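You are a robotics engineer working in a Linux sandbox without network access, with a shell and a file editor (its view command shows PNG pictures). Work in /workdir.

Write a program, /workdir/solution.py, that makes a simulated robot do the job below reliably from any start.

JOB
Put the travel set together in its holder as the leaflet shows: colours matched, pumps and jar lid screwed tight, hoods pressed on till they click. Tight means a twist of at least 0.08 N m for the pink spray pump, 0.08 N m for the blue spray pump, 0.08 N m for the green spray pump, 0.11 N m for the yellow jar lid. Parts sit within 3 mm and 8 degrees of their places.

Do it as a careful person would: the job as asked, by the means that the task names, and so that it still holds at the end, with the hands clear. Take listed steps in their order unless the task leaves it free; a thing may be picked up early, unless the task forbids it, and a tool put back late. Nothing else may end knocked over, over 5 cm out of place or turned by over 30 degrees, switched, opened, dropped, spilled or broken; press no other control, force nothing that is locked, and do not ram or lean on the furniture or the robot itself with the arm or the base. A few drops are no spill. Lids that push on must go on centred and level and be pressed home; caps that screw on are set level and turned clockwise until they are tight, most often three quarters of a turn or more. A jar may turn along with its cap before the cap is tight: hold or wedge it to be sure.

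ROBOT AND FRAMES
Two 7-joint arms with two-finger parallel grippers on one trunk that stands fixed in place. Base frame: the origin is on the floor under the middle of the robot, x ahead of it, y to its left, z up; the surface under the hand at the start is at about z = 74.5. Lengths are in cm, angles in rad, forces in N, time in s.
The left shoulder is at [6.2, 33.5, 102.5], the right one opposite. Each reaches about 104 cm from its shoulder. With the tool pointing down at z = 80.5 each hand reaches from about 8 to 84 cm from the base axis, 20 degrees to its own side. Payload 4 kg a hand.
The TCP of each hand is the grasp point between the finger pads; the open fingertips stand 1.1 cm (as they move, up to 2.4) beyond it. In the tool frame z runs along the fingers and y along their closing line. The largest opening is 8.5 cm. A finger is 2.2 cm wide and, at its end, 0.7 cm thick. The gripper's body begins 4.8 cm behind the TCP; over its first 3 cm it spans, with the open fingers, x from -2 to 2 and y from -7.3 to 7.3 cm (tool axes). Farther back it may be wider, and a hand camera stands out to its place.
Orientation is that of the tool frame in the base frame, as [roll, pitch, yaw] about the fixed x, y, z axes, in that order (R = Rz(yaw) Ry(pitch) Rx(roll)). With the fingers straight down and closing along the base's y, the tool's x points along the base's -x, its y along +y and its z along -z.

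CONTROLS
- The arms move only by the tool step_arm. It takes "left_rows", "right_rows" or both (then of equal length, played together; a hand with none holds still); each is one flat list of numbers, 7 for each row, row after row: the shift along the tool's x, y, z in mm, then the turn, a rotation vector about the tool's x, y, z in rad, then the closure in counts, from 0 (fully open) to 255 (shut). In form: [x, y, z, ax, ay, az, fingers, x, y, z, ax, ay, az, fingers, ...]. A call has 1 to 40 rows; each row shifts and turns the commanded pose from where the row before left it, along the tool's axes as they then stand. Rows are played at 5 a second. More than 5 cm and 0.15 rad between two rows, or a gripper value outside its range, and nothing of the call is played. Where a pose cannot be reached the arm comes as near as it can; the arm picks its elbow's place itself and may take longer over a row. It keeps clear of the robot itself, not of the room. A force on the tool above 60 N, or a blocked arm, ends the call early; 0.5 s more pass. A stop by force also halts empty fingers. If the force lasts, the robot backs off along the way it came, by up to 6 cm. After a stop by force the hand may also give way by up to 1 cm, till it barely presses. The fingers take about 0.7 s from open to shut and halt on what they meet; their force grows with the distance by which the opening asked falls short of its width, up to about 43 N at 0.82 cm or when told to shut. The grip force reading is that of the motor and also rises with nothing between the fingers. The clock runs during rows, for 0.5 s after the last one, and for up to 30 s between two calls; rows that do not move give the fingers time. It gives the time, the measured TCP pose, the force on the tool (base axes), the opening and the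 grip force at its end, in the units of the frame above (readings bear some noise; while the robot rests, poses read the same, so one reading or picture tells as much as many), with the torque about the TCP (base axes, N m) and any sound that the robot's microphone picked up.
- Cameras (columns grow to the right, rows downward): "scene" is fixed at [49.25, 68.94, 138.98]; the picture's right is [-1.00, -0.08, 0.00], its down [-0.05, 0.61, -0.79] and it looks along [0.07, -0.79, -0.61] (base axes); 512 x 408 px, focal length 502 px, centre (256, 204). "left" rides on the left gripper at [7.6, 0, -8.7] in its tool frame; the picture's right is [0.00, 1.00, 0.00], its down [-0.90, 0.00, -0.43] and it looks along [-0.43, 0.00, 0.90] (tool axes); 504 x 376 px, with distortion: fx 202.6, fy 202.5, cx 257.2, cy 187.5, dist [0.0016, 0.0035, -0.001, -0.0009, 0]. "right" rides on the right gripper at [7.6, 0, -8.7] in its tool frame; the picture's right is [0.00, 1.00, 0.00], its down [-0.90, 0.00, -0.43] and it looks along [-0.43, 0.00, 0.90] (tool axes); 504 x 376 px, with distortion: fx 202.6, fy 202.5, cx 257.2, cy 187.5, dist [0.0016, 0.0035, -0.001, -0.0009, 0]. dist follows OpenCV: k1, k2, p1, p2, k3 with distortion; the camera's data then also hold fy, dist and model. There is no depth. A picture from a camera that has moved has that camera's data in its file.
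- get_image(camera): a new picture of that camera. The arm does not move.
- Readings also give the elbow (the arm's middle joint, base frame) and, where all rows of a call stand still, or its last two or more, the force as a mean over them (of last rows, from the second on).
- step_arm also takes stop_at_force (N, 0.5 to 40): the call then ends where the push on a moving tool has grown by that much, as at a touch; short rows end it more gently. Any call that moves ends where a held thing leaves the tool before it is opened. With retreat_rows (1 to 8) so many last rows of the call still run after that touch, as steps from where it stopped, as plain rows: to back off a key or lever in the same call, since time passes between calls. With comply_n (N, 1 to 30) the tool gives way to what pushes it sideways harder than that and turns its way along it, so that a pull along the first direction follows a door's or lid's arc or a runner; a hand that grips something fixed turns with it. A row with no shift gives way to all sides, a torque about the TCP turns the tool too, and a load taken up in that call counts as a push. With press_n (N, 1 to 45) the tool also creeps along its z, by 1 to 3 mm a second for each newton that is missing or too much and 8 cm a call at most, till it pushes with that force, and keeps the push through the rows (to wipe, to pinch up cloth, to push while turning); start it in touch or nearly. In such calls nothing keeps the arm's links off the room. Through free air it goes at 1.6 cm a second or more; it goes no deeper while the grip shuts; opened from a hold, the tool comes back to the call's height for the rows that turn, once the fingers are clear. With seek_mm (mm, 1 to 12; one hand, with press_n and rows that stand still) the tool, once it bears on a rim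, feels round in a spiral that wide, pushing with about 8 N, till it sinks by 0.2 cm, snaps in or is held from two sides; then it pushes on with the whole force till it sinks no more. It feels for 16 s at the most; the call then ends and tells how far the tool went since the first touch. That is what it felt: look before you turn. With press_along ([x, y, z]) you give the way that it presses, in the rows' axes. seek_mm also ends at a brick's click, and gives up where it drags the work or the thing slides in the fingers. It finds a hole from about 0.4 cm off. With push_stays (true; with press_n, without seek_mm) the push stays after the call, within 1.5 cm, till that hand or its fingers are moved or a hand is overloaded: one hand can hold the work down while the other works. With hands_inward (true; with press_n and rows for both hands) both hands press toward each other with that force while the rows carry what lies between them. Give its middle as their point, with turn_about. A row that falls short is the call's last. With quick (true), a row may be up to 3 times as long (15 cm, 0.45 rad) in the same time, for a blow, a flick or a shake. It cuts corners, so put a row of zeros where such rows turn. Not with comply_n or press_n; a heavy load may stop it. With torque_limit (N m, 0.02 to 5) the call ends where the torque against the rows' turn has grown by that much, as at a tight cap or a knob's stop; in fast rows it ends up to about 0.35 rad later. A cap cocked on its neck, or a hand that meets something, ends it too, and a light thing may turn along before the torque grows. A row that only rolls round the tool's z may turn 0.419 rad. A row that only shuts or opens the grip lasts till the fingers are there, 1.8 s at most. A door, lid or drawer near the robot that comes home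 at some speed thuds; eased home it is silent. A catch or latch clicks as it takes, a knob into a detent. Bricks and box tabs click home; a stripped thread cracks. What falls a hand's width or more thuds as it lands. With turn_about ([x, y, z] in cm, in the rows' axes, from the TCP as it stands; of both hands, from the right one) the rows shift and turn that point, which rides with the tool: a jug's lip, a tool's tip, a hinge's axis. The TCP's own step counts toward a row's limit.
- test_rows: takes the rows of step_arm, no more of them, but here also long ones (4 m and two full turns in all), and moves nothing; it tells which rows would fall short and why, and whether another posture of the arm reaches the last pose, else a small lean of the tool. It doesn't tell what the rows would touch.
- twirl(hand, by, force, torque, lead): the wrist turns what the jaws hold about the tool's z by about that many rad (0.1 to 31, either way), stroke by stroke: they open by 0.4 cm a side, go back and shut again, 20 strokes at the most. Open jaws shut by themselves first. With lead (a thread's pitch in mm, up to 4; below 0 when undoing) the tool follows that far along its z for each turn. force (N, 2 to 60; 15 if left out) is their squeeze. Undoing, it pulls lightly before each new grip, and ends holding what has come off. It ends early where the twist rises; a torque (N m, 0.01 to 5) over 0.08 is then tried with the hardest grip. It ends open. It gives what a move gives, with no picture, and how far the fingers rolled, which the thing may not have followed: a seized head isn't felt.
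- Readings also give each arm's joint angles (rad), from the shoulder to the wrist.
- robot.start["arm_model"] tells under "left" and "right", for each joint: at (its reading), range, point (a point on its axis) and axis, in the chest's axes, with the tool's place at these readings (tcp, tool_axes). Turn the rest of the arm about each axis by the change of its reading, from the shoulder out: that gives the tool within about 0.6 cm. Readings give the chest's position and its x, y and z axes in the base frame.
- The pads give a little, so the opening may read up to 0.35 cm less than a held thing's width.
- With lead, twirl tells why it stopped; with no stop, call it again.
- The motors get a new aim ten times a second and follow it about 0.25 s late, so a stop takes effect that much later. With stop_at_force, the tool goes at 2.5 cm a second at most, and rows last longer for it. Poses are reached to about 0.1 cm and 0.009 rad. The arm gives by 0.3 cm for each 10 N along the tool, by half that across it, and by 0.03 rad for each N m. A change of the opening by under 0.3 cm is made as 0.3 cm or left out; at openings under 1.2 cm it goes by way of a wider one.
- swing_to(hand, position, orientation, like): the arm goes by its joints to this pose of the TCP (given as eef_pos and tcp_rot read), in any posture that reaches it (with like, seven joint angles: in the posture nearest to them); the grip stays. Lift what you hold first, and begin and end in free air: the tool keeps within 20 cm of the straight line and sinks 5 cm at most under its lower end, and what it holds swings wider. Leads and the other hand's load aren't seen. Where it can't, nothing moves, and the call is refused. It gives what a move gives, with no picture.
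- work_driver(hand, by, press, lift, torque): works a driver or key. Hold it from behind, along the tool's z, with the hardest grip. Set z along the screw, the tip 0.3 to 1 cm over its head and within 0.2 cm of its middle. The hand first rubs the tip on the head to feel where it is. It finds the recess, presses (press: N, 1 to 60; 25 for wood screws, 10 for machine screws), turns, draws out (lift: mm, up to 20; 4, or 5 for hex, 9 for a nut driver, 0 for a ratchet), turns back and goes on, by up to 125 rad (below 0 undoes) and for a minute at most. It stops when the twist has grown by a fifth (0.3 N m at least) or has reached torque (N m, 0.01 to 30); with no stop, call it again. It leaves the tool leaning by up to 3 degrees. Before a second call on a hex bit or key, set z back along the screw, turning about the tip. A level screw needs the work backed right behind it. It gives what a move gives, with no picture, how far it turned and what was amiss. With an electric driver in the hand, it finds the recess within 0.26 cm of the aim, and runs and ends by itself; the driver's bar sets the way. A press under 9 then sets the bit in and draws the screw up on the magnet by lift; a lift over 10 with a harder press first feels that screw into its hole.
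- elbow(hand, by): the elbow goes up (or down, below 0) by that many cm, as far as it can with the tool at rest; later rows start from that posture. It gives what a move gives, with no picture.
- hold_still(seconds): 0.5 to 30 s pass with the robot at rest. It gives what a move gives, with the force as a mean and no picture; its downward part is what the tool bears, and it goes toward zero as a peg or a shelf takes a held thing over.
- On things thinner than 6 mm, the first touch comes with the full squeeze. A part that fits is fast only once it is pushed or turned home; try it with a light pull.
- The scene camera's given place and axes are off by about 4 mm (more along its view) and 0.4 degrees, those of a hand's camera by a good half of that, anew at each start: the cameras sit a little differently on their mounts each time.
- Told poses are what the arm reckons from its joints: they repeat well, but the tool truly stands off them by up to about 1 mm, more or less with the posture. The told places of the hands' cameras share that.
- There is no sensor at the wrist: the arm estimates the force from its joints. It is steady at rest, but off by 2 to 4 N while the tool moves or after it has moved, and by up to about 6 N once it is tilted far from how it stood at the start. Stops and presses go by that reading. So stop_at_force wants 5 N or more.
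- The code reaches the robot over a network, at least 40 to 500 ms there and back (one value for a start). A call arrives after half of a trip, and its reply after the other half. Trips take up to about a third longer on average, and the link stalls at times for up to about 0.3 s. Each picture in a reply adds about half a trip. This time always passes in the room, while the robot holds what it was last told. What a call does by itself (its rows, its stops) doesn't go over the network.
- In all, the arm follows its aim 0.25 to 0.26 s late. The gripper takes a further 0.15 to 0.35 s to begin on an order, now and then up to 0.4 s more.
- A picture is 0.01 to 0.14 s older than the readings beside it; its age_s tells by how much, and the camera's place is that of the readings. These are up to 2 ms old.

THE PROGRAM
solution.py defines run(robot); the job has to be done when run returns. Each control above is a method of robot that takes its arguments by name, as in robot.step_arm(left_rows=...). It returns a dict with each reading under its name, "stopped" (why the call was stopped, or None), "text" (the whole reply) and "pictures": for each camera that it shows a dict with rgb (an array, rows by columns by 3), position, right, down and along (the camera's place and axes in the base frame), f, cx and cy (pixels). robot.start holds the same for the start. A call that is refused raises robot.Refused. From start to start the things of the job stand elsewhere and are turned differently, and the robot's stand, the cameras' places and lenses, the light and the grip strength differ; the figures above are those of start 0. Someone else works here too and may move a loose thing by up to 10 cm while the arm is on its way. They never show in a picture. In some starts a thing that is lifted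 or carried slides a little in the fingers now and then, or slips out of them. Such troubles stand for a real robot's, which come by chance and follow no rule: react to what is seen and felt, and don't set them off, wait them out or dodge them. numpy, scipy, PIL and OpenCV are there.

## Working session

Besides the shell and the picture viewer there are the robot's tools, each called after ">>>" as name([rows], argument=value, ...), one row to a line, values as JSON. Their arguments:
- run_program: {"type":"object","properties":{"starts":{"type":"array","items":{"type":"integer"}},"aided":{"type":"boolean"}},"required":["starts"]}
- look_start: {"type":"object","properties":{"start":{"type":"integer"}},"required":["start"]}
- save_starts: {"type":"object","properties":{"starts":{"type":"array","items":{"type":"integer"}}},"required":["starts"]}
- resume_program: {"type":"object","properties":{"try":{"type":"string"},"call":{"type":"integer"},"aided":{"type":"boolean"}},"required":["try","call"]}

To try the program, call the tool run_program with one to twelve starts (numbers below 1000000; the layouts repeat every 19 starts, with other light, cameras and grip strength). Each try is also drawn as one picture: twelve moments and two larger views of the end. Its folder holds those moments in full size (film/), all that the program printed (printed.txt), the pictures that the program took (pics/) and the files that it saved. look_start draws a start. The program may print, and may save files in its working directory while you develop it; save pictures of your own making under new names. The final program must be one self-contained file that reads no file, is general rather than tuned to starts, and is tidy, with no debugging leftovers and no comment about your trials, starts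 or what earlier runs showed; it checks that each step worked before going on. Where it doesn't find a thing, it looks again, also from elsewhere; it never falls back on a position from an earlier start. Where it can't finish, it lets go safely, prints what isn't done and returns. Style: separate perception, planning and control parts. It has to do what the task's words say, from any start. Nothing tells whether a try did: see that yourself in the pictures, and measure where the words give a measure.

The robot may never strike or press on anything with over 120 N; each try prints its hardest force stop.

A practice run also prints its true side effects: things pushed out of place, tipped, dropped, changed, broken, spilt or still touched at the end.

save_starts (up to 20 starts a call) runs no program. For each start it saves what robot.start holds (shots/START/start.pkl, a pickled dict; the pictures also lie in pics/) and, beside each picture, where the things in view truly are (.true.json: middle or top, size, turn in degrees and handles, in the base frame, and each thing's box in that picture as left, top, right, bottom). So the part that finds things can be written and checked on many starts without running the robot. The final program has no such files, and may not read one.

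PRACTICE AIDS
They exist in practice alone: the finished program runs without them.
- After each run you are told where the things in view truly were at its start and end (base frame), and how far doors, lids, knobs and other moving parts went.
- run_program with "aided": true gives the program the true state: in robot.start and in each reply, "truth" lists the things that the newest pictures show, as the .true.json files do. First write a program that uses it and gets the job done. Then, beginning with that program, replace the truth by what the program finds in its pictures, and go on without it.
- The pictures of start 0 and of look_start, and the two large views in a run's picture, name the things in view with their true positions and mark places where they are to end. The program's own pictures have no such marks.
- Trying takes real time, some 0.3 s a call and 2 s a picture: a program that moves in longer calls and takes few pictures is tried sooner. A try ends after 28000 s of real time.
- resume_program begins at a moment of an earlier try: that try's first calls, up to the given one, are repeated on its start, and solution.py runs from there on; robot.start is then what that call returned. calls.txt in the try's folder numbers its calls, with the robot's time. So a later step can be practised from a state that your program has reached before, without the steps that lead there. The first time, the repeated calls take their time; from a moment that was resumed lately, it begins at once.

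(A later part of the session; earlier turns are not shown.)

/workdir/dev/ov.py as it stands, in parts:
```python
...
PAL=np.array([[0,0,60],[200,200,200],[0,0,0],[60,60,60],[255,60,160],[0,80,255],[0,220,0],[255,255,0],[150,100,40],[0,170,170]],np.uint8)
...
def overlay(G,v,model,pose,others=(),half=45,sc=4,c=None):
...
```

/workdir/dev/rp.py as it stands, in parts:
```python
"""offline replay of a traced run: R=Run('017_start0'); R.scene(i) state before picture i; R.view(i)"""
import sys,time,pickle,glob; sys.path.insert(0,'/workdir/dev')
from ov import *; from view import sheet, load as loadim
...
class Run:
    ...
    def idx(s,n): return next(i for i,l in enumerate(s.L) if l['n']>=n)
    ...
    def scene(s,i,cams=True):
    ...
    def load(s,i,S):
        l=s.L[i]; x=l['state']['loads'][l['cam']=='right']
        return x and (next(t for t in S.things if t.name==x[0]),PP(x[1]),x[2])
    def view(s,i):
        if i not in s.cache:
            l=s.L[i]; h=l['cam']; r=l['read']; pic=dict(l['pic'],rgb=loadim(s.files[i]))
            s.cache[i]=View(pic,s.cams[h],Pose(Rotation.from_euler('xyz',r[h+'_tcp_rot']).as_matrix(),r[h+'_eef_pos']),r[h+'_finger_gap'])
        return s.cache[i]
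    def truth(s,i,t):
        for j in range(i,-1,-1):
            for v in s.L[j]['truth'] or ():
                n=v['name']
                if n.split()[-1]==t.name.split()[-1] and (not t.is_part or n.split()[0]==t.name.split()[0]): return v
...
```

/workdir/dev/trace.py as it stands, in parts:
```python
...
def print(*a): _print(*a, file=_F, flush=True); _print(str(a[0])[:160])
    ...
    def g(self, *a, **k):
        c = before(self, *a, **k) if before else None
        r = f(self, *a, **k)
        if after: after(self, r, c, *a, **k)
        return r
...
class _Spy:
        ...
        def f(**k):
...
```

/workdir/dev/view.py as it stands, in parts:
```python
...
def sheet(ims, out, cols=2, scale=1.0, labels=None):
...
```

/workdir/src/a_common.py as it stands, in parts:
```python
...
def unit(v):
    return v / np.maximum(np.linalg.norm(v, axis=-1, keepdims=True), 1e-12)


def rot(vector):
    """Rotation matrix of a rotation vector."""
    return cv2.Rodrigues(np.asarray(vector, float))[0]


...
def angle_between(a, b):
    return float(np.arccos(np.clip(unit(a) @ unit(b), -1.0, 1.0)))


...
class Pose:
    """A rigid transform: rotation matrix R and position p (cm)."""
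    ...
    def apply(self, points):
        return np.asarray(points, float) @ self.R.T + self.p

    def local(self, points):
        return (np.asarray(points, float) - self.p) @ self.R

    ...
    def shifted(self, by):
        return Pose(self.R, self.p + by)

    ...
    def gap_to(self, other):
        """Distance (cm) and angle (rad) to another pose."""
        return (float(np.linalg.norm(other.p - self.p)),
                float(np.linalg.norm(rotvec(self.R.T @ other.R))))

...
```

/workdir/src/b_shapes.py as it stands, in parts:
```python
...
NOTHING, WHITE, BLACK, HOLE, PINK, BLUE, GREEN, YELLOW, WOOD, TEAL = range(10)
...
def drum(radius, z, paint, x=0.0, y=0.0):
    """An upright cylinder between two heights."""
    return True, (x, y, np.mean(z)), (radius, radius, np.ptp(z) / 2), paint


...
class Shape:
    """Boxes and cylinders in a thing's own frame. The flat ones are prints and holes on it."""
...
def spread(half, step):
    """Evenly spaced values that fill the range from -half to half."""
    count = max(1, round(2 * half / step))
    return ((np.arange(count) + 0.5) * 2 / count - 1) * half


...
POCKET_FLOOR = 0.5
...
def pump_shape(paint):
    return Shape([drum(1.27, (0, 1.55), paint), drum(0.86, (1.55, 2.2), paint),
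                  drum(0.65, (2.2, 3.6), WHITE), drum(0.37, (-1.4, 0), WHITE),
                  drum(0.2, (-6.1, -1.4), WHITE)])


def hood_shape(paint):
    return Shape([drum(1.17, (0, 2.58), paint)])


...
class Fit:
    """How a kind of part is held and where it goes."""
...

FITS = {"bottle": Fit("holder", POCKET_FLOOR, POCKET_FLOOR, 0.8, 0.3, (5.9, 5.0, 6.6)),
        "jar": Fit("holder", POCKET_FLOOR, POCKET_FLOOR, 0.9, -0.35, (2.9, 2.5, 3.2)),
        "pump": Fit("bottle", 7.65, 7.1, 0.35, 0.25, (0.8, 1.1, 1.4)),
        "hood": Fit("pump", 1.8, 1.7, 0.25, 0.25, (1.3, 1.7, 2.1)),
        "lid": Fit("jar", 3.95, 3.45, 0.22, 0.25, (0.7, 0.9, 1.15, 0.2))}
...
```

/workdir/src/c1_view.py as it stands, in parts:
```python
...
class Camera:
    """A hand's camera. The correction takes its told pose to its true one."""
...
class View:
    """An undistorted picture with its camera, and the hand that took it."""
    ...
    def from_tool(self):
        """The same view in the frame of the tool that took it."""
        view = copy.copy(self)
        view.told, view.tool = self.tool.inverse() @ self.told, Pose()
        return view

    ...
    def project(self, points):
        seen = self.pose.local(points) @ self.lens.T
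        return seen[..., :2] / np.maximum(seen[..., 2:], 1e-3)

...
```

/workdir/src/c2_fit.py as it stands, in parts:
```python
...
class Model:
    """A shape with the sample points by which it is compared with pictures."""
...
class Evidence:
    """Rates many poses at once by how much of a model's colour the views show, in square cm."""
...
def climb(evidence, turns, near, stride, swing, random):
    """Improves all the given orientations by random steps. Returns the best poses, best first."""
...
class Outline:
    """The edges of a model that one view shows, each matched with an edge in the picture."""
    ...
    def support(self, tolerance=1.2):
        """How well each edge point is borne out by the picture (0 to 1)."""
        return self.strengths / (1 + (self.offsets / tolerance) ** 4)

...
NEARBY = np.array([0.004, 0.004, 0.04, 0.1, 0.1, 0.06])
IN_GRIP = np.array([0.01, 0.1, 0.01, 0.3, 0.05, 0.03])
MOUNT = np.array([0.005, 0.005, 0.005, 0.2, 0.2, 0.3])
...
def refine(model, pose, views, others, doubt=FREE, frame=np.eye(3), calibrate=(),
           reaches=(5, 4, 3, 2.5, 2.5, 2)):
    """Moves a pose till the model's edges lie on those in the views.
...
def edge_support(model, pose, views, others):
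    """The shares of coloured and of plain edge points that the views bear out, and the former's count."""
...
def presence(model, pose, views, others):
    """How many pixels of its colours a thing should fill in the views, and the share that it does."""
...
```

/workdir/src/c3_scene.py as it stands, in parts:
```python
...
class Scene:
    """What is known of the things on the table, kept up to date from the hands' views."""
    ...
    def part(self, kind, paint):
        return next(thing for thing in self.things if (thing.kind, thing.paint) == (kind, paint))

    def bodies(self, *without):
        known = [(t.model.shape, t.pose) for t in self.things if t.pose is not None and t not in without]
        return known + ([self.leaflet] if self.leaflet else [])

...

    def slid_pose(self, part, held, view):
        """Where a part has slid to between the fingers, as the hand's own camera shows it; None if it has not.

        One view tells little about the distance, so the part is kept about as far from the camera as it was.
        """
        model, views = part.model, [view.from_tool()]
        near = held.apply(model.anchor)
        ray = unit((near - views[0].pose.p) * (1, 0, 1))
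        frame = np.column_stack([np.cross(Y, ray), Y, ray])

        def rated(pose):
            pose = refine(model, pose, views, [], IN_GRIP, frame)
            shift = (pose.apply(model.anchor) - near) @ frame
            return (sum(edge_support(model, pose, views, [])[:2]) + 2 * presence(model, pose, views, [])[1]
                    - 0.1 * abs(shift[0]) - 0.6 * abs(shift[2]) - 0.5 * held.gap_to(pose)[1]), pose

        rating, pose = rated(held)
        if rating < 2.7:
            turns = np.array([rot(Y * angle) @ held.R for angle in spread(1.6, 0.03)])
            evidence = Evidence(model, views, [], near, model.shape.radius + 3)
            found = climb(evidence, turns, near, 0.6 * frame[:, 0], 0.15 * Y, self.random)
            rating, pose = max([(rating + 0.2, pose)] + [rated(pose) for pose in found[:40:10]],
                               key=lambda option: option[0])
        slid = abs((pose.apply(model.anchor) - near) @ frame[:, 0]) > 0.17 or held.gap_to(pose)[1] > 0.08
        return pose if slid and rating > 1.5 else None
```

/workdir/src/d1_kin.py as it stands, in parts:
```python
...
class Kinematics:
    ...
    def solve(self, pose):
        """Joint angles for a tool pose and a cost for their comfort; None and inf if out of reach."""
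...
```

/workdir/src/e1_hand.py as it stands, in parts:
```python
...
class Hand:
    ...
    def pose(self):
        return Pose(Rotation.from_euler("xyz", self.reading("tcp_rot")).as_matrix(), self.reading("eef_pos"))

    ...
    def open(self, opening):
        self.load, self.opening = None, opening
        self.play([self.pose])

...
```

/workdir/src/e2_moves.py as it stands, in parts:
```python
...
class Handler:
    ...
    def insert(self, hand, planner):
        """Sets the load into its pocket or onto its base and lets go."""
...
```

```bash
cd /workdir && grep -h heard runs/018_*/trace.txt | awk '{print $NF}' | sort | uniq -c; cat > /tmp/b.py <<'E'
import sys; sys.path.insert(0,'/workdir/dev')
from rp import *
rows=[]
for st in range(6):
    R=Run('018_start%d'%st); last=None
    if st==0: print(next(l['truth'] for l in R.L if l['truth'])[5])
    for i,l in enumerate(R.L):
        x=l['state']['loads'][l['cam']=='right']
        if not x: last=None; continue
        S=R.scene(i); part,held,w=R.load(i,S)
        if last is None: last=held; first=None
        held=last
        V=R.view(i); v=V.from_tool(); m=part.model; t=R.truth(i,part)
        near=held.apply(m.anchor); ray=unit((near-v.pose.p)*(1,0,1)); fr=np.column_stack([np.cross(Y,ray),Y,ray])
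        true=(V.tool.local(t['centre'])-held.apply(m.shape.middle))@fr
        p=refine(m,held,[v],[],np.array([0.005,0.005,0.005,0.4,0.1,0.4]),fr,reaches=(7,5,4,3,2.5,2))
        d=(p.apply(m.anchor)-near)@fr
        if first is None: first=d
        es=edge_support(m,p,[v],[]); pr=presence(m,p,[v],[])
        dt=np.degrees(angle_between((V.tool@held).axis,Z))-t['tilt']
        rows.append((st,l['n'],part.kind,true*10,d*10,dt,es,pr,(d-first)*10))
        R.cache.clear()
for k in ('bottle','jar','pump','hood','lid'):
    rs=[r for r in rows if r[2]==k]; e=np.array([r[4]-r[3] for r in rs]); f=np.array([r[4] for r in rs]); g=np.array([r[8] for r in rs])
    print(k,len(rs),'fit mean',f.mean(0),'sd',f.std(0),'err sd',e.std(0),'diff sd',g.std(0), 'min support %.2f share %.2f'%(min(r[6][0] for r in rs),min(r[7][1] for r in rs)))
for r in rows:
    if np.abs(r[3]).max()>2.2 or np.abs(r[4]).max()>2.2 or abs(r[5])>2.5: print(r[0],r[1],r[2],'true',r[3].round(1),'fit',r[4].round(1),'dtilt %.0f'%r[5],np.round(r[6],2),np.round(r[7],2))
E
python /tmp/b.py
```

```text
     12 'snap'}
{'name': 'pink spray pump', 'centre': [41.7, -36.8, 75.8], 'size': [2.6, 2.6, 9.7], 'yaw': -19.0, 'tilt': 90, 'foot_top_z': [74.5, 77.1]}
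bottle 56 fit mean [ 0.09  0.16 -0.11] sd [0.76 0.4  1.3 ] err sd [0.68 0.68 1.02] diff sd [0.55 0.49 1.09] min support 0.64 share 0.69
jar 19 fit mean [0.14 0.18 0.35] sd [1.24 0.4  0.83] err sd [0.92 0.6  2.89] diff sd [1.36 0.28 1.05] min support 0.65 share 1.00
pump 95 fit mean [-0.17  0.17  3.72] sd [0.65 0.82 1.66] err sd [0.79 0.92 1.75] diff sd [0.56 0.87 1.09] min support 0.27 share 0.65
hood 39 fit mean [0.03 0.06 2.26] sd [0.57 0.41 1.2 ] err sd [0.64 0.74 1.38] diff sd [0.61 0.45 1.05] min support 0.29 share 0.92
lid 13 fit mean [0.03 0.21 0.59] sd [0.39 0.38 0.77] err sd [0.39 0.4  0.54] diff sd [0.4  0.46 0.59] min support 0.23 share 0.81
0 139 bottle true [-1.  -0.1  1.2] fit [-1.  -0.4  3.9] dtilt 0 [ 0.84  0.52 36.  ] [468.9   1. ]
0 141 bottle true [-0.2 -0.1  0.6] fit [-0.7  0.   2.6] dtilt 0 [ 0.78  0.54 36.  ] [475.56   1.  ]
0 178 bottle true [-0.4  0.   0.5] fit [ 0.1 -0.   2.3] dtilt 0 [ 0.73  0.43 37.  ] [468.1   1. ]
0 264 pump true [-0.6 -0.5 -0. ] fit [0.2 0.7 3. ] dtilt 0 [ 0.52  0.44 20.  ] [1057.98    0.92]
0 267 pump true [-0.5 -0.  -0.6] fit [-0.4  2.3  1.2] dtilt -0 [ 0.42  0.49 19.  ] [1050.06    0.92]
0 295 pump true [ 1.  -0.1  0.6] fit [0.2 1.  5.1] dtilt -0 [ 0.68  0.67 27.  ] [909.54   1.  ]
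0 300 pump true [0.9 0.2 0. ] fit [-0.3 -0.4  3.3] dtilt -1 [ 0.61  0.59 25.  ] [959.39   1.  ]
0 429 pump true [-0.4 -0.  -0.7] fit [-0.7  2.5  2.7] dtilt 0 [ 0.44  0.53 19.  ] [919.36   0.94]
0 457 pump true [ 0.2 -0.1 -0. ] fit [0.2 1.1 5.3] dtilt -0 [ 0.68  0.64 24.  ] [892.85   1.  ]
0 460 pump true [ 1.2  0.1 -0.3] fit [-0.7  0.5  5. ] dtilt 0 [ 0.55  0.81 25.  ] [896.49   1.  ]
0 462 pump true [ 0.6 -0.2  0.1] fit [-0.5  0.2  4.8] dtilt 0 [ 0.56  0.79 25.  ] [974.14   0.98]
0 558 pump true [-0.8  0.4  0.7] fit [-0.2 -0.2  3.9] dtilt -0 [ 0.53  0.63 19.  ] [1108.8    0.9]
0 592 pump true [-0.5 -0.5  0.4] fit [0.4 0.6 2.3] dtilt 0 [ 0.42  0.56 31.  ] [565.51   0.95]
0 693 hood true [-0.9 -0.1 -0.1] fit [-0.5  0.4  2.9] dtilt -0 [ 0.76  0.14 16.  ] [1123.06    0.98]
0 696 hood true [-0.4 -0.4 -0.3] fit [-0.5  0.3  2.4] dtilt -0 [ 0.62  0.08 16.  ] [1125.63    1.  ]
0 698 hood true [-0.5 -0.7 -0.3] fit [-0.6  0.1  2.8] dtilt 0 [ 0.43  0.11 15.  ] [1117.28    1.  ]
0 906 lid true [ 0.5 -0.3  0.5] fit [0.2 0.  2. ] dtilt 3 [ 0.23  0.15 31.  ] [2670.16    1.  ]
0 909 lid true [-0.4 -0.5  0.7] fit [-0.3 -0.   1.9] dtilt -3 [ 0.8   0.25 30.  ] [2697.43    0.93]
0 912 lid true [0.2 0.2 0.5] fit [0.2 0.6 1.5] dtilt 3 [ 0.81  0.27 29.  ] [2701.7     0.97]
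1 267 pump true [-0.  -1.  -0.2] fit [ 0.3 -0.1  4.9] dtilt -0 [ 0.79  0.78 29.  ] [922.28   1.  ]
1 270 pump true [-0.2  0.6 -1.1] fit [-0.8  0.8  5.3] dtilt -1 [ 0.76  0.78 28.  ] [960.5   1. ]
1 272 pump true [ 0.9  1.  -0.9] fit [-0.5  0.8  5.4] dtilt 0 [ 0.8   0.75 30.  ] [965.3   1. ]
1 374 pump true [ 0.3  0.8 -0.4] fit [ 0.  -0.4  3.6] dtilt 0 [ 0.42  0.58 18.  ] [886.43   0.86]
1 377 pump true [ 0.   0.8 -1. ] fit [ 0.8 -0.5  3.3] dtilt 0 [ 0.53  0.54 18.  ] [927.83   0.91]
1 405 pump true [ 0.1 -0.6 -0.1] fit [0.5 0.4 4.9] dtilt -0 [ 0.62  0.71 29.  ] [870.61   1.  ]
1 408 pump true [ 1.2 -0.2 -1. ] fit [-0.8  0.7  5.8] dtilt 0 [ 0.81  0.77 26.  ] [874.11   1.  ]
1 411 pump true [ 0.5 -0.2  0.2] fit [0.2 0.2 4.4] dtilt 1 [ 0.47  0.59 28.  ] [751.67   0.98]
1 414 pump true [ 0.7 -0.9 -0. ] fit [0.2 0.6 3.6] dtilt 0 [ 0.46  0.59 28.  ] [716.16   1.  ]
1 571 pump true [-1.   0.2  0.4] fit [0.4 0.6 3.4] dtilt -0 [ 0.44  0.68 19.  ] [772.5    0.84]
1 574 pump true [-0.1  1.1  0. ] fit [-0.1 -0.2  3.1] dtilt -0 [ 0.45  0.58 19.  ] [784.19   0.87]
1 603 pump true [ 0.5 -0.3  0. ] fit [-0.  -1.5  4.8] dtilt 0 [ 0.66  0.44 27.  ] [807.1    0.96]
1 607 pump true [ 0.8  0.1 -0.9] fit [-0.9 -0.1  4.8] dtilt 0 [ 0.78  0.61 28.  ] [876.98   1.  ]
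1 609 pump true [ 0.2  0.2 -0.9] fit [-1.2 -0.3  4.8] dtilt -1 [ 0.79  0.65 28.  ] [879.39   1.  ]
1 723 hood true [ 0.4  0.7 -1.4] fit [0.3 0.4 2.3] dtilt 0 [ 0.53  0.37 19.  ] [1149.37    1.  ]
1 779 hood true [-0.4 -1.  -0.3] fit [0.4 1.  3.1] dtilt 0 [ 0.54  0.35 13.  ] [1031.47    0.95]
1 781 hood true [-0.1 -1.2 -0.7] fit [0.4 0.3 2.4] dtilt 0 [ 0.46  0.36 14.  ] [1015.73    0.94]
1 831 hood true [-1.6  0.3  0.6] fit [0.3 0.2 2.8] dtilt 0 [ 0.73  0.27 14.  ] [1025.66    0.98]
1 834 hood true [-0.4  1.1  0.2] fit [ 0.6 -0.1  3. ] dtilt 0 [ 0.66  0.33 14.  ] [1106.64    0.92]
1 836 hood true [-0.7  1.1 -0.1] fit [ 0.2 -0.2  2.4] dtilt 0 [ 0.6   0.34 14.  ] [1076.42    0.92]
2 271 pump true [-0.6  0.3 -1.3] fit [-0.3  0.9  3.9] dtilt -0 [ 0.78  0.77 23.  ] [855.36   0.99]
2 274 pump true [-0.3 -0.1 -1.1] fit [-1.2 -0.3  4.9] dtilt 0 [ 0.81  0.8  28.  ] [939.46   1.  ]
2 277 pump true [ 0.  -0.5 -0.8] fit [-0.7  0.8  3.2] dtilt 0 [ 0.66  0.58 25.  ] [767.81   0.98]
2 280 pump true [-0.3 -0.2 -0.9] fit [-0.4  1.1  2.8] dtilt 0 [ 0.68  0.64 21.  ] [771.48   0.99]
2 320 pump true [-0.4 -0.4  0.3] fit [-1.1 -1.1  3.1] dtilt 0 [ 0.43  0.73 24.  ] [791.05   0.86]
2 348 pump true [ 0.5 -0.2  1. ] fit [0.4 1.3 3.4] dtilt 4 [ 0.81  0.67 22.  ] [847.85   1.  ]
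2 351 pump true [0.6 0.9 1.2] fit [-0.3  0.2  4.1] dtilt -4 [ 0.73  0.69 20.  ] [834.28   1.  ]
2 353 pump true [ 0.3 -0.3 -0.2] fit [-0.7  0.3  5. ] dtilt -1 [ 0.75  0.62 23.  ] [844.46   1.  ]
2 394 pump true [ 0.9 -0.2 -0.5] fit [1.2 1.7 4.1] dtilt 2 [ 0.79  0.79 24.  ] [872.11   1.  ]
2 397 pump true [ 0.6 -0.2  0.4] fit [0.7 1.3 3.9] dtilt 2 [ 0.78  0.8  22.  ] [843.53   1.  ]
2 434 pump true [ 2.5  0.2 -1.1] fit [-0.  -0.5  5.2] dtilt 0 [ 0.66  0.66 21.  ] [1023.75    0.98]
3 98 bottle true [2.2 0.1 3.3] fit [1.7 0.9 2.2] dtilt -1 [ 0.8   0.67 35.  ] [406.18   1.  ]
3 100 bottle true [ 2.8 -0.4  3.3] fit [1.9 0.3 2. ] dtilt 0 [ 0.79  0.68 35.  ] [406.76   1.  ]
3 179 bottle true [ 1.6 -0.4  3.4] fit [2.  0.4 2.3] dtilt 0 [ 0.74  0.67 35.  ] [412.95   1.  ]
3 182 bottle true [1.7 0.5 3.1] fit [1.4 0.2 1. ] dtilt 0 [ 0.75  0.43 35.  ] [417.84   1.  ]
3 184 bottle true [ 2.2 -0.6  3.5] fit [ 2.  -0.2  1.9] dtilt 0 [ 0.74  0.63 35.  ] [412.67   1.  ]
3 265 pump true [-0.2  0.5  0.5] fit [-0.1  0.1  2.5] dtilt -0 [ 0.32  0.66 20.  ] [931.87   0.94]
3 268 pump true [0.2 0.9 0.4] fit [-0.8  0.6  3.9] dtilt 0 [ 0.51  0.63 18.  ] [769.75   0.95]
3 294 pump true [0.5 0.4 0. ] fit [-0.6  1.2  3.9] dtilt 0 [ 0.67  0.56 22.  ] [816.75   0.98]
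3 297 pump true [ 0.9 -0.1 -0.6] fit [-0.1 -0.7  5.4] dtilt 0 [ 0.83  0.79 29.  ] [928.95   1.  ]
3 300 pump true [ 0.3  0.6 -0.7] fit [-0.3  1.1  3.9] dtilt 0 [ 0.67  0.65 22.  ] [805.56   1.  ]
3 335 pump true [ 0.3 -0.5 -0.4] fit [-0.4 -1.1  4.5] dtilt 0 [ 0.64  0.64 17.  ] [977.62   0.91]
4 336 pump true [ 0.2  0.3 -0.5] fit [-0.5  0.8  1.2] dtilt -3 [ 0.57  0.61 27.  ] [481.72   0.94]
4 338 pump true [ 0.   0.3 -0.9] fit [-0.4  0.7  0.9] dtilt -3 [ 0.56  0.6  28.  ] [515.29   0.94]
4 440 pump true [-1.1 -0.9 -0.1] fit [-0.7  0.4  3.3] dtilt -0 [ 0.29  0.57 22.  ] [1130.18    0.88]
4 443 pump true [-1.2  0.6  0.9] fit [-2.  -0.8  4.1] dtilt -0 [ 0.54  0.56 21.  ] [961.67   0.93]
4 471 pump true [-0.1 -0.  -0.6] fit [-0.1 -0.5  4.2] dtilt -0 [ 0.7  0.6 22. ] [795.19   1.  ]
4 474 pump true [ 0.5 -0.2 -0.7] fit [-0.4  0.   5.2] dtilt -1 [ 0.75  0.84 24.  ] [800.47   1.  ]
4 476 pump true [ 1.  -0.3 -0.9] fit [-0.6  0.1  5.2] dtilt 0 [ 0.73  0.86 24.  ] [800.87   1.  ]
4 572 pump true [ 1.7 -0.3  0.1] fit [0.5 1.  5.1] dtilt -0 [ 0.7   0.82 25.  ] [951.84   1.  ]
4 575 pump true [ 2.1  0.2 -0. ] fit [0.7 0.9 4.9] dtilt 0 [ 0.79  0.78 24.  ] [912.28   1.  ]
4 577 pump true [ 1.3  0.2 -0.8] fit [0.1 0.7 4.5] dtilt 0 [ 0.8   0.78 22.  ] [926.23   0.99]
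4 730 hood true [ 0.7 -0.1 -0.4] fit [-0.4  0.   2.3] dtilt 0 [ 0.73  0.33 14.  ] [1059.12    0.96]
4 733 hood true [ 0.4 -0.7 -0.5] fit [ 1.3 -0.5  2.4] dtilt 0 [ 0.76  0.19 16.  ] [1058.2     0.96]
4 783 hood true [-0.1  0.  -0.6] fit [0.2 0.8 3. ] dtilt 0 [ 0.74  0.28 15.  ] [1004.11    0.96]
5 137 bottle true [1.2 0.2 2.7] fit [ 1.3 -0.1 -0.3] dtilt 0 [ 0.67  0.56 37.  ] [393.23   0.94]
5 140 bottle true [2.5 0.8 2.8] fit [0.8 0.3 1.4] dtilt 0 [ 0.8   0.44 38.  ] [389.24   1.  ]
5 142 bottle true [2.9 1.1 2.7] fit [0.8 0.  1.8] dtilt 0 [ 0.73  0.69 39.  ] [389.53   1.  ]
5 223 jar true [ 2.7 -0.6  5.1] fit [2.6 0.3 2.5] dtilt 0 [ 0.85  0.62 37.  ] [281.91   1.  ]
5 226 jar true [6.2 1.2 9. ] fit [ 3.  -0.2 -0.2] dtilt 0 [ 0.7   0.32 37.  ] [283.93   1.  ]
5 228 jar true [5.7 1.4 9. ] fit [ 2.9  0.1 -0.2] dtilt 0 [ 0.65  0.29 37.  ] [285.51   1.  ]
5 269 pump true [ 0.5  0.1 -0.7] fit [ 0.3 -1.   3.4] dtilt 0 [ 0.64  0.58 19.  ] [960.49   0.96]
5 295 pump true [ 0.5 -0.6 -0.7] fit [-0.4 -1.3  4.2] dtilt -0 [ 0.66  0.59 22.  ] [689.72   0.97]
5 298 pump true [0.3 0.3 0.2] fit [-0.5  1.2  5.7] dtilt -1 [ 0.76  0.81 30.  ] [926.99   0.99]
5 301 pump true [ 0.1 -0.3 -0.3] fit [-0.4 -1.1  4. ] dtilt -1 [ 0.75  0.58 23.  ] [820.22   0.99]
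5 336 pump true [ 2.1 -0.3 -0. ] fit [0.6 0.1 5.3] dtilt -0 [ 0.58  0.77 21.  ] [895.97   0.99]
5 339 pump true [ 1.6  0.  -0.9] fit [0.5 0.7 7.3] dtilt 0 [ 0.73  0.85 29.  ] [847.09   0.99]
5 342 pump true [ 2.4  0.4 -1.9] fit [ 1.9 -1.4  4.2] dtilt 0 [ 0.62  0.47 19.  ] [891.84   0.98]
5 380 pump true [-1.9  0.2 -1.3] fit [-1.  -0.7  3.6] dtilt -2 [ 0.56  0.47 18.  ] [707.18   0.89]
5 408 pump true [-1.4  0.7 -0.5] fit [-0.7  0.4  5. ] dtilt 0 [ 0.65  0.76 19.  ] [872.08   0.99]
5 411 pump true [-0.   0.2 -0.3] fit [-0.6 -0.3  3.1] dtilt 0 [ 0.48  0.79 18.  ] [761.01   1.  ]
5 481 pump true [ 0.8 -0.5 -0.1] fit [ 0.6 -0.4  4.2] dtilt -0 [ 0.59  0.57 21.  ] [795.88   0.97]
5 484 pump true [ 0.5  0.2 -0.1] fit [0.1 0.4 5. ] dtilt 0 [ 0.84  0.84 28.  ] [886.85   1.  ]
5 487 pump true [ 0.6  0.2 -0.9] fit [ 0.1 -0.5  4.4] dtilt -0 [ 0.69  0.57 22.  ] [786.18   0.97]
5 490 pump true [ 1.2 -0.1 -0.8] fit [ 0.2 -0.4  4.3] dtilt -0 [ 0.6   0.58 21.  ] [767.19   0.97]
5 525 pump true [ 0.   0.6 -0.4] fit [-0.4 -2.2  5. ] dtilt -0 [ 0.65  0.56 26.  ] [837.13   0.98]
5 528 pump true [-0.7  0.4  0. ] fit [-1.5  0.1  7.8] dtilt 0 [ 0.71  0.87 30.  ] [797.93   0.98]
5 530 pump true [-0.2 -0.2 -0. ] fit [-1.3  0.4  7.3] dtilt 0 [ 0.66  0.87 30.  ] [803.19   0.99]
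5 634 pump true [-0.7 -0.1 -0.2] fit [-0.5 -0.2  5.5] dtilt -0 [ 0.65  0.71 20.  ] [808.67   1.  ]
5 637 pump true [-0.1  0.1 -2. ] fit [-2.3  0.9  4.6] dtilt 0 [ 0.62  0.79 19.  ] [829.19   1.  ]
5 640 pump true [-0.9 -0.5 -1.2] fit [-0.5 -1.6  3.9] dtilt -0 [ 0.6   0.47 18.  ] [858.69   0.97]
5 778 pump true [ 0.6 -0.6 -0.9] fit [ 0.4 -0.7  4.2] dtilt -0 [ 0.62  0.58 21.  ] [731.41   0.99]
5 781 pump true [ 0.1 -0.5 -0.5] fit [-0.4  0.5  5.2] dtilt -1 [ 0.78  0.81 28.  ] [888.62   1.  ]
5 784 pump true [ 1.4 -0.6 -0.4] fit [ 0.2 -0.2  4.3] dtilt 0 [ 0.61  0.56 21.  ] [790.55   0.97]
5 787 pump true [ 0.6  0.1 -0.4] fit [-0.2 -1.1  3.8] dtilt 0 [ 0.49  0.57 21.  ] [685.1    0.98]
5 822 pump true [ 0.5  0.4 -0.2] fit [-0.2 -0.4  4.3] dtilt 0 [ 0.58  0.59 21.  ] [720.26   0.97]
5 825 pump true [ 0.2 -0.   0. ] fit [0.1 0.4 4.6] dtilt 0 [ 0.76  0.85 28.  ] [873.15   1.  ]
5 827 pump true [ 0.   0.4 -0.3] fit [0.  0.3 5.4] dtilt -0 [ 0.8   0.83 28.  ] [861.82   1.  ]
5 984 hood true [-0.6 -0.4 -0.8] fit [0.1 0.6 3.3] dtilt 0 [ 0.73  0.4  14.  ] [974.32   0.94]
5 987 hood true [-0.3  0.2 -0.1] fit [ 1.  -0.   4.4] dtilt 0 [ 0.72  0.1  14.  ] [891.58   1.  ]
5 989 hood true [ 0.   0.7 -0.4] fit [ 1.  -0.3  4.1] dtilt 0 [ 0.61  0.23 16.  ] [897.48   0.98]
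5 1039 hood true [-0.7  0.5 -0.5] fit [-0.1 -0.6  3.4] dtilt 0 [ 0.65  0.23 13.  ] [1010.91    0.93]
5 1042 hood true [-0.1 -0.7 -0.2] fit [-0.8 -0.3  3.8] dtilt -1 [ 0.59  0.2  14.  ] [986.2    0.98]
5 1045 hood true [-0.6 -0.9 -0.7] fit [-0.6 -0.6  4.1] dtilt -0 [ 0.48  0.28 13.  ] [994.82   0.96]
5 1047 hood true [-1.  -0.2  0.3] fit [-0.7 -0.1  4.1] dtilt -0 [ 0.39  0.2  14.  ] [996.41   0.96]
```

```bash
cd /workdir && cat > /tmp/c.py <<'E'
import sys; sys.path.insert(0,'/workdir/dev')
from rp import *
D=[]
for st in range(6):
    R=Run('018_start%d'%st); last=None
    for i,l in enumerate(R.L):
        x=l['state']['loads'][l['cam']=='right']
        if not x: last=None; continue
        S=R.scene(i); part,held,w=R.load(i,S)
        if last is None: last=held; k=0
        V=R.view(i); v=V.from_tool(); v.camera=copy.deepcopy(v.camera); t=R.truth(i,part); k+=1
        D.append(dict(st=st,n=l['n'],name=part.name,kind=part.kind,paint=part.paint,held=(last.R,last.p),w=w,k=k,tool=(V.tool.R,V.tool.p),true=V.tool.local(t['centre']),tilt=t['tilt'],
          view=dict(rgb=v.rgb,paints=v.paints,lens=v.lens,size=v.size,told=(v.pose.R,v.pose.p))))
        R.cache.clear()
pickle.dump(D,open('/workdir/tmp/inhand.pkl','wb')); print(len(D))
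E
python /tmp/c.py
cat > dev/ih.py <<'E'
import sys; sys.path.insert(0,'/workdir/dev')
from rp import *
def loadih():
    D=pickle.load(open('/workdir/tmp/inhand.pkl','rb'))
    for d in D:
        v=View.__new__(View); v.__dict__.update(d['view']); v.told=Pose(*v.told); v.camera=Camera(); v.tool=Pose(); d['v']=v; d['held']=Pose(*d['held']); d['tool']=Pose(*d['tool'])
    return D
E
cat > /tmp/d.py <<'E'
import sys; sys.path.insert(0,'/workdir/dev')
from ih import *
D=loadih()
def pump(q,paint): return Shape([drum(q[0],(q[7],q[1]),paint),drum(q[2],(q[1],q[3]),paint),drum(q[4],(q[3],q[5]),WHITE),drum(q[6],(-1.4,q[7]),WHITE),drum(0.2,(-6.1,-1.4),WHITE)])
def hood(q,paint): return Shape([drum(q[0],(0,q[1]),paint)])
for kind,f,q in (('pump',pump,[1.27,1.55,.86,2.2,.65,3.6,.37,0.]),('hood',hood,[1.17,2.58])):
    q=np.array(q); ds=[d for d in D if d['kind']==kind]
    for it in range(4):
        M={p:Model(f(q,p)) for p in (PINK,BLUE,GREEN)}; A=[];B=[]
        for d in ds:
            m=M[d['paint']]; v=d['v']; held=d['held']; near=held.apply(m.anchor); ray=unit((near-v.pose.p)*(1,0,1)); fr=np.column_stack([np.cross(Y,ray),Y,ray])
            p=refine(m,held,[v],[],np.array([0.002,0.002,0.002,0.1,0.1,0.002]),fr,reaches=(4,3,2.5))
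            o=Outline(m,p,v,[],3); loc=p.local(o.points); r=np.hypot(loc[:,0],loc[:,1]); w=np.sqrt(o.support(1.5))
            def dpx(dl): return ((v.project(p.apply(loc+0.01*dl))-o.pixels)*o.normals).sum(1)/0.01
            rad=dpx(unit(loc*(1,1,0))); ax=dpx(0*loc+Z); J=np.zeros((len(loc),len(q)))
            radial=(0,2,4,6) if kind=='pump' else (0,)
            for j in range(len(q)): J[:,j]=(rad*(np.abs(r-q[j])<0.005)) if j in radial else ax*(np.abs(loc[:,2]-q[j])<0.005)
            N=np.column_stack([dpx(np.tile(fr[:,k]@p.R,(len(loc),1))) for k in (0,1)])*w[:,None]
            P=np.eye(len(loc))-N@np.linalg.pinv(N.T@N+np.eye(2)*100)@N.T
            A.append(P@(J*w[:,None])); B.append(P@(o.offsets*w))
        A=np.vstack(A);B=np.concatenate(B); q=q+np.linalg.solve(A.T@A+np.eye(len(q))*50,A.T@B)
    print(kind,q.round(3).tolist())
E
python /tmp/d.py
```

```text
222
pump [1.241, 1.631, 0.822, 2.2, 0.643, 3.595, 0.371, 0.133]
hood [1.098, 2.614]
```

```bash
cd /workdir && python - <<'E'
import re
p='src/b_shapes.py'; s=open(p).read()
s=s.replace("""    return Shape([drum(1.27, (0, 1.55), paint), drum(0.86, (1.55, 2.2), paint),
                  drum(0.65, (2.2, 3.6), WHITE), drum(0.37, (-1.4, 0), WHITE),
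                  drum(0.2, (-6.1, -1.4), WHITE)])""","""    return Shape([drum(1.26, (0, 1.5), paint), drum(0.83, (1.5, 2.08), paint),
                  drum(0.65, (2.08, 3.5), WHITE), drum(0.37, (-1.5, 0), WHITE),
                  drum(0.2, (-6.2, -1.5), WHITE)])""")
s=s.replace("drum(1.17, (0, 2.58), paint)","drum(1.15, (0, 2.6), paint)")
s=s.replace('''"pump": Fit("bottle", 7.65, 7.1, 0.35, 0.25, (0.8, 1.1, 1.4)),
        "hood": Fit("pump", 1.8, 1.7, 0.25, 0.25''','''"pump": Fit("bottle", 7.75, 7.2, 0.35, 0.25, (0.75, 1.05, 1.35)),
        "hood": Fit("pump", 1.7, 1.58, 0.25, 0.25''')
s=s.replace('POCKET_FLOOR, POCKET_FLOOR, 0.8, 0.3','POCKET_FLOOR, POCKET_FLOOR, 1.2, 0.3').replace('POCKET_FLOOR, POCKET_FLOOR, 0.9, -0.35','POCKET_FLOOR, POCKET_FLOOR, 1.2, -0.35')
open(p,'w').write(s)
p='src/c3_scene.py'; s=open(p).read()
i=s.index('    def slid_pose(')
s=s[:i]+'''    def slid_pose(self, part, held, view, earlier_tool):
        """Where a part has slid to between the fingers, as the hand's own camera shows it; None if it has not.

        One view tells little about distance and tilt. So the part is sought the way that its weight has pulled
        it since an earlier pose of the tool, and is taken to have swung only if nothing else fits.
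        """
        model, views, near = part.model, [view.from_tool()], held.apply(part.model.anchor)

        def rated(pose, doubt, way):
            pose = refine(model, pose, views, [], doubt, np.column_stack([np.cross(Y, way), Y, way]), reaches=(3, 2.5, 2))
            share = presence(model, pose, views, [])[1]
            return (sum(edge_support(model, pose, views, [])[:2]) + 2 * share
                    - 0.25 * np.linalg.norm(pose.apply(model.anchor) - near)), share, pose

        downs = [unit(-tool.R[2] * (1, 0, 1)) for tool in (earlier_tool, view.tool)]
        downs = downs[:1 + (angle_between(*downs) > 0.3)]
        ray = unit((near - views[0].pose.p) * (1, 0, 1))
        options = [rated(held, SLIDING, np.cross(Y, ray))]
        options += [rated(held.shifted(down * by), SLIDING, down) for down in downs for by in np.arange(0.3, 1.6, 0.3)]
        rating, share, pose = max(options, key=lambda option: option[0] + 0.15 * (option is options[0]))
        if share < 0.7 or rating < 2.1:
            turns = np.array([rot(Y * angle) @ held.R for angle in spread(1.6, 0.03)])
            evidence = Evidence(model, views, [], near, model.shape.radius + 3)
            found = climb(evidence, turns, near, 0.6 * np.cross(Y, ray), 0.15 * Y, self.random)
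            rating, _, pose = max([(rating + 0.4, share, pose)] + [rated(pose, SWINGING, ray) for pose in found[:40:10]],
                                  key=lambda option: option[0])
        slid = np.linalg.norm((pose.apply(model.anchor) - near)[::2]) > 0.2 or held.gap_to(pose)[1] > 0.2
        return pose if slid and rating > 1.5 else None
'''
open(p,'w').write(s)
p='src/c2_fit.py'; s=open(p).read()
s=s.replace("IN_GRIP = np.array([0.01, 0.1, 0.01, 0.3, 0.05, 0.03])","SLIDING = np.array([0.003, 0.003, 0.003, 0.02, 0.05, 0.15])\nSWINGING = np.array([0.01, 0.1, 0.01, 0.3, 0.05, 0.05])")
open(p,'w').write(s)
E
cat > /tmp/e.py <<'E'
import sys; sys.path.insert(0,'/workdir/dev')
from ih import *
D=loadih(); S=Scene(); rng=np.random.default_rng(1); mode=sys.argv[1]; res={}
t0=time.time()
for j,d in enumerate(D):
    if d['k']==1: first=d['tool']
    if mode!='none' and j%2: continue
    part=next(t for t in S.things if t.name==d['name']); m=part.model; held=d['held']
    if d['kind']=='pump': held=held@Pose(p=Z*0.1)
    truth=held.shifted(d['true']-held.apply(m.shape.middle)) if part.is_square else held
    if mode=='slide': held=truth.shifted(unit((first if rng.random()<.5 else d['tool']).R[2]*(1,0,1))*rng.uniform(0.3,1.0))
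    if mode=='swing':
        a=rng.uniform(0.35,1.0)*rng.choice([-1,1]); piv=Z*1.5; held=Pose(rot(Y*a),piv-rot(Y*a)@piv)@truth
    v=d['v']; v2=copy.copy(v); v2.tool=d['tool']; v2.told=d['tool']@v.told
    p=S.slid_pose(part,held,v2,first); q=p or held
    e=np.linalg.norm((q.apply(m.anchor)-truth.apply(m.anchor))[::2])*10; a=np.degrees(truth.gap_to(q)[1])
    res.setdefault(d['kind'],[]).append((e,a,p is not None))
    if mode=='none' and (p or e>2.5): print(d['st'],d['n'],d['name'],'slid' if p else '-','err %.1f mm %.0f deg'%(e,a),'true shift %.1f'%(10*np.linalg.norm(truth.p-held.p)))
for k,r in res.items():
    r=np.array(r); print(mode,k,len(r),'err pct',np.percentile(r[:,0],(50,80,95)).round(1),'ang',np.percentile(r[:,1],(50,80,95)).round(0),'flagged',int(r[:,2].sum()))
print('%.2f s each'%((time.time()-t0)/sum(map(len,res.values()))))
E
(python /tmp/e.py none > /tmp/o1 &  python /tmp/e.py slide > /tmp/o2; python /tmp/e.py swing >> /tmp/o2; wait); cat /tmp/o1 /tmp/o2
```

```text
0 906 yellow lid slid err 6.3 mm 0 deg true shift 0.0
3 98 pink bottle slid err 0.9 mm 0 deg true shift 4.0
3 100 pink bottle slid err 1.1 mm 0 deg true shift 4.3
3 179 green bottle slid err 0.7 mm 0 deg true shift 3.8
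3 182 green bottle slid err 0.9 mm 0 deg true shift 3.5
3 184 green bottle slid err 0.8 mm 0 deg true shift 4.1
5 137 blue bottle - err 3.0 mm 0 deg true shift 3.0
5 140 blue bottle - err 3.8 mm 0 deg true shift 3.9
5 142 blue bottle - err 4.0 mm 0 deg true shift 4.1
5 223 yellow jar slid err 1.4 mm 0 deg true shift 5.8
5 226 yellow jar slid err 3.4 mm 0 deg true shift 10.9
5 228 yellow jar slid err 3.1 mm 0 deg true shift 10.8
5 342 blue pump slid err 9.5 mm 0 deg true shift 0.0
none bottle 56 err pct [0.7 1.2 2. ] ang [0. 0. 0.] flagged 5
none jar 19 err pct [0.8 1.4 3.1] ang [0. 0. 0.] flagged 3
none pump 95 err pct [0. 0. 0.] ang [0. 0. 0.] flagged 1
none hood 39 err pct [0. 0. 0.] ang [0. 0. 0.] flagged 0
none lid 13 err pct [0.  0.  2.5] ang [0. 0. 0.] flagged 1
0.05 s each
slide bottle 28 err pct [0.7 1.5 2.9] ang [0. 0. 0.] flagged 28
slide jar 10 err pct [0.7 1.8 2.3] ang [0. 0. 0.] flagged 10
slide pump 48 err pct [1.6 5.  7.8] ang [0. 0. 0.] flagged 34
slide hood 19 err pct [0.9 3.2 4.5] ang [0. 0. 0.] flagged 16
slide lid 6 err pct [0.9 4.6 5.7] ang [0. 0. 0.] flagged 6
0.04 s each
swing bottle 28 err pct [1.7 3.3 7.6] ang [1. 2. 6.] flagged 27
swing jar 10 err pct [2.1 3.9 7.1] ang [ 1.  2. 25.] flagged 9
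swing pump 48 err pct [3.  4.3 8.1] ang [30. 47. 53.] flagged 15
swing hood 19 err pct [0.5 3.7 9.1] ang [37. 52. 56.] flagged 7
swing lid 6 err pct [2.9 4.9 5. ] ang [41. 44. 53.] flagged 4
0.07 s each
```

```bash
cd /workdir && cat > /tmp/f.py <<'E'
import sys; sys.path.insert(0,'/workdir/dev')
from ih import *
D=loadih(); S=Scene(); ims=[]
for st,n in ((0,906),(5,342),(5,140),(5,226)):
    d=next(d for d in D if (d['st'],d['n'])==(st,n)); part=next(t for t in S.things if t.name==d['name']); m=part.model; held=d['held']; v=d['v']
    if d['kind']=='pump': held=held@Pose(p=Z*0.1)
    c=held.apply(m.anchor); ims.append(overlay(G,v,m,held,[],60,3,c)); c=v.project(c).astype(int)
    ims.append(cv2.resize(np.pad(PAL[v.paints],((60,60),(60,60),(0,0)))[c[1]:c[1]+120,c[0]:c[0]+120],None,fx=3,fy=3,interpolation=0))
    print(edge_support(m,held,[v],[]),presence(m,held,[v],[]))
sheet(ims,'/workdir/tmp/a.png',4)
E
python /tmp/f.py
```

```text
(np.float64(0.19899977437033234), np.float64(0.14025815305243755), 30) (np.float64(2674.266594758801), np.float64(0.9603951670699435))
(np.float64(0.03742291775961969), np.float64(0.31459945492189284), 22) (np.float64(792.8863691197676), np.float64(0.942163514867101))
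(np.float64(0.5313510374288241), np.float64(0.43483217191276813), 37) (np.float64(400.6028882256204), np.float64(1.0))
(np.float64(0.059049152803817805), np.float64(0.1657692366195624), 37) (np.float64(301.2190050769533), np.float64(0.489963729193335))
```

View /workdir/tmp/a.png

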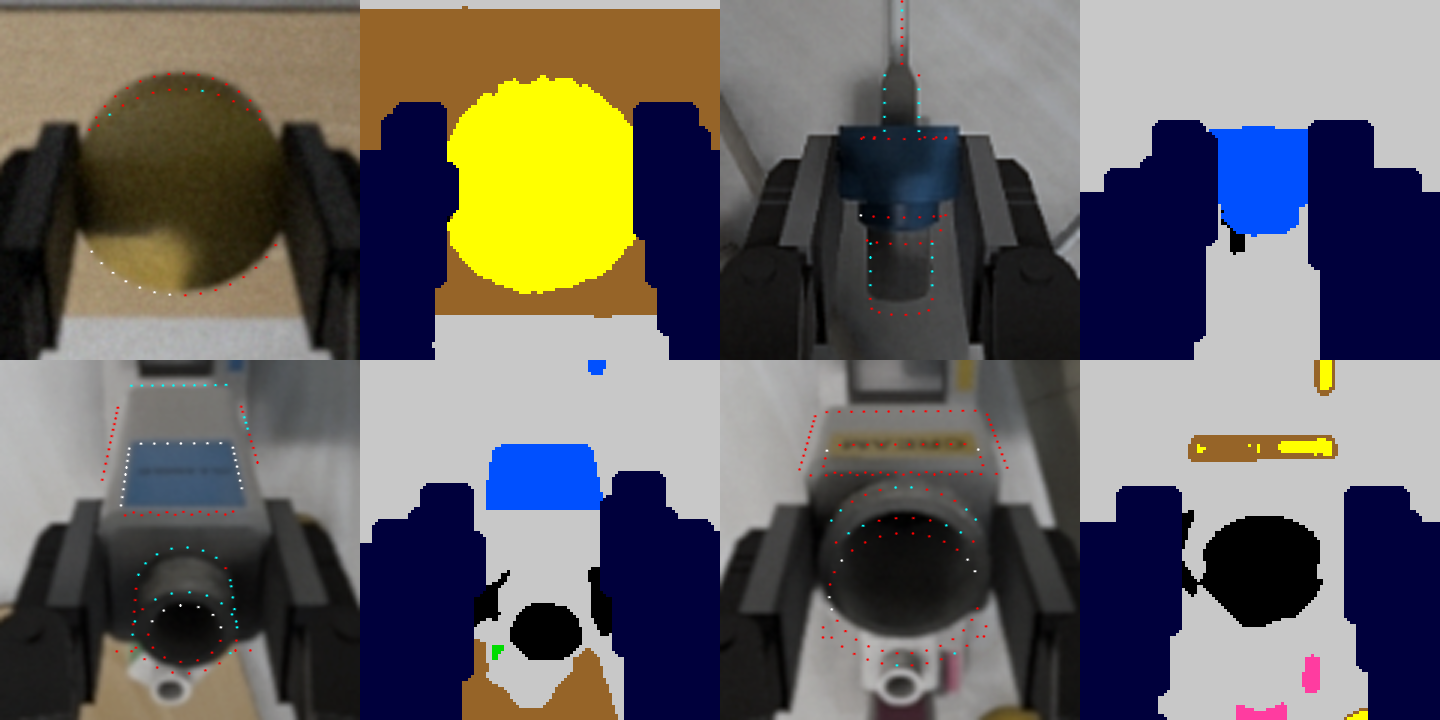

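```bash
cd /workdir && python - <<'E'
p='src/c3_scene.py'; s=open(p).read()
i=s.index('        def rated(pose, doubt, way):')
s=s[:i]+'''        def rated(pose, doubt, way):
            pose = refine(model, pose, views, [], doubt, np.column_stack([np.cross(Y, way), Y, way]), reaches=(3, 2.5, 2))
            coloured, plain, _ = edge_support(model, pose, views, [])
            share = presence(model, pose, views, [])[1]
            return coloured + plain + 2 * share - 0.4 * np.linalg.norm(pose.apply(model.anchor) - near), coloured, pose

        ray = unit((near - views[0].pose.p) * (1, 0, 1))
        across, downs = np.cross(Y, ray), [unit(-tool.R[2] * (1, 0, 1)) for tool in (earlier_tool, view.tool)]
        shifts = [(across, by) for by in (0.0, -0.25, 0.25)]
        shifts += itertools.product(downs[:1 + (angle_between(*downs) > 0.3)], np.arange(0.3, 1.6, 0.3))
        options = [rated(held.shifted(way * by), SLIDING, way) for way, by in shifts]
        rating, coloured, pose = max(options, key=lambda option: option[0] + 0.1 * (option is options[0]))
        if rating < 2.6:
            turns = np.array([rot(Y * angle) @ held.R for angle in spread(1.6, 0.03)])
            evidence = Evidence(model, views, [], near, model.shape.radius + 3)
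            found = climb(evidence, turns, near, 0.6 * across, 0.15 * Y, self.random)
            swung = [rated(pose, SWINGING, ray) for pose in found[:40:10]]
            swung = [option for option in swung if held.gap_to(option[2])[1] > 0.3]
            rating, coloured, pose = max([(rating + 0.4, coloured, pose)] + swung, key=lambda option: option[0])
        slid = np.linalg.norm((pose.apply(model.anchor) - near)[::2]) > 0.2 or held.gap_to(pose)[1] > 0.3
        return pose if slid and coloured > 0.35 else None
'''
open(p,'w').write(s)
E
(python /tmp/e.py none > /tmp/o1 &  python /tmp/e.py slide > /tmp/o2; python /tmp/e.py swing >> /tmp/o2; wait); cat /tmp/o1 /tmp/o2
```

```text
3 98 pink bottle slid err 0.9 mm 0 deg true shift 4.0
3 100 pink bottle slid err 1.1 mm 0 deg true shift 4.3
3 179 green bottle slid err 0.7 mm 0 deg true shift 3.8
3 182 green bottle - err 3.5 mm 0 deg true shift 3.5
3 184 green bottle slid err 0.8 mm 0 deg true shift 4.1
5 137 blue bottle - err 3.0 mm 0 deg true shift 3.0
5 140 blue bottle - err 3.8 mm 0 deg true shift 3.9
5 142 blue bottle - err 4.0 mm 0 deg true shift 4.1
5 223 yellow jar slid err 1.4 mm 0 deg true shift 5.8
5 226 yellow jar slid err 3.7 mm 0 deg true shift 10.9
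5 228 yellow jar slid err 3.1 mm 0 deg true shift 10.8
5 342 blue pump slid err 2.6 mm 0 deg true shift 0.0
none bottle 56 err pct [0.7 1.2 3.1] ang [0. 0. 0.] flagged 4
none jar 19 err pct [0.8 1.4 3.2] ang [0. 0. 0.] flagged 3
none pump 95 err pct [0. 0. 0.] ang [0. 0. 0.] flagged 1
none hood 39 err pct [0. 0. 0.] ang [0. 0. 0.] flagged 0
none lid 13 err pct [0. 0. 0.] ang [0. 0. 0.] flagged 0
0.06 s each
slide bottle 28 err pct [0.7 1.6 3.2] ang [0. 0. 0.] flagged 28
slide jar 10 err pct [0.9 2.1 3.7] ang [0. 0. 0.] flagged 10
slide pump 48 err pct [1.6 6.1 8.3] ang [0. 0. 0.] flagged 30
slide hood 19 err pct [1.9 4.  7.2] ang [0. 0. 0.] flagged 14
slide lid 6 err pct [0.9 3.4 7.6] ang [0. 0. 0.] flagged 4
0.07 s each
swing bottle 28 err pct [3.  5.3 9.9] ang [1. 3. 6.] flagged 28
swing jar 10 err pct [3.1 6.4 8.7] ang [ 1.  8. 37.] flagged 8
swing pump 48 err pct [2.3 4.  5.3] ang [ 9. 28. 46.] flagged 35
swing hood 19 err pct [0.5 3.6 5.8] ang [40. 52. 56.] flagged 3
swing lid 6 err pct [3.5 4.5 4.6] ang [41. 44. 53.] flagged 4
0.11 s each
```

```bash
cd /workdir && grep -E "located" runs/018_start0/trace.txt | sed -n 7,12p; cat > /tmp/g.py <<'E'
import sys; sys.path.insert(0,'/workdir/dev')
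from rp import *
R=Run('018_start0'); ims=[]
for n in (394,396):
    i=R.idx(n); S=R.scene(i); p=S.part('pump',BLUE); v=R.view(i); o=S.bodies(p)
    print(presence(p.model,p.pose,[v],o),R.truth(i,p)); ims+= [v.rgb,PAL[v.paints]]
sheet(ims,'/workdir/tmp/a.png',2)
E
python /tmp/g.py
```

```text
 622.6 #391   located [ 54.92 -37.45  76.67] [ 0.77  0.64 -0.03] err [ 0 -1  1] tilt 92/90
 659.2 #414   located [ 43.35 -44.97  75.77] [ 0.24 -0.97 -0.  ] err [ 0 -1  0] tilt 90/90
 714.3 #445   located [55.73 14.99 76.57] [-1.    0.02 -0.  ] err [ 0 -1  0] tilt 90/90
 908.6 #546   located [ 53.4  -34.82  76.57] [ 0.51  0.86 -0.  ] err [ 0 -1  0] tilt 90/90
 964.5 #577   located [55.63 15.01 76.57] [-1.    0.01 -0.  ] err [ 0 -1  0] tilt 90/90
1154.2 #678   located [ 54.09 -29.24  76.59] [ 0. -0.  1.] err [0 0 0] tilt 0/0
(np.float64(320.26032363614297), np.float64(0.8291278244945333)) {'name': 'blue spray pump', 'centre': [53.2, -38.8, 76.6], 'size': [2.6, 2.6, 9.7], 'yaw': -66.0, 'tilt': 90, 'foot_top_z': [75.3, 77.9]}
(np.float64(586.5018035821558), np.float64(0.0)) {'name': 'blue spray pump', 'centre': [52.3, -36.6, 76.6], 'size': [2.6, 2.6, 9.7], 'yaw': -31.0, 'tilt': 90, 'foot_top_z': [75.2, 78.0]}
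```

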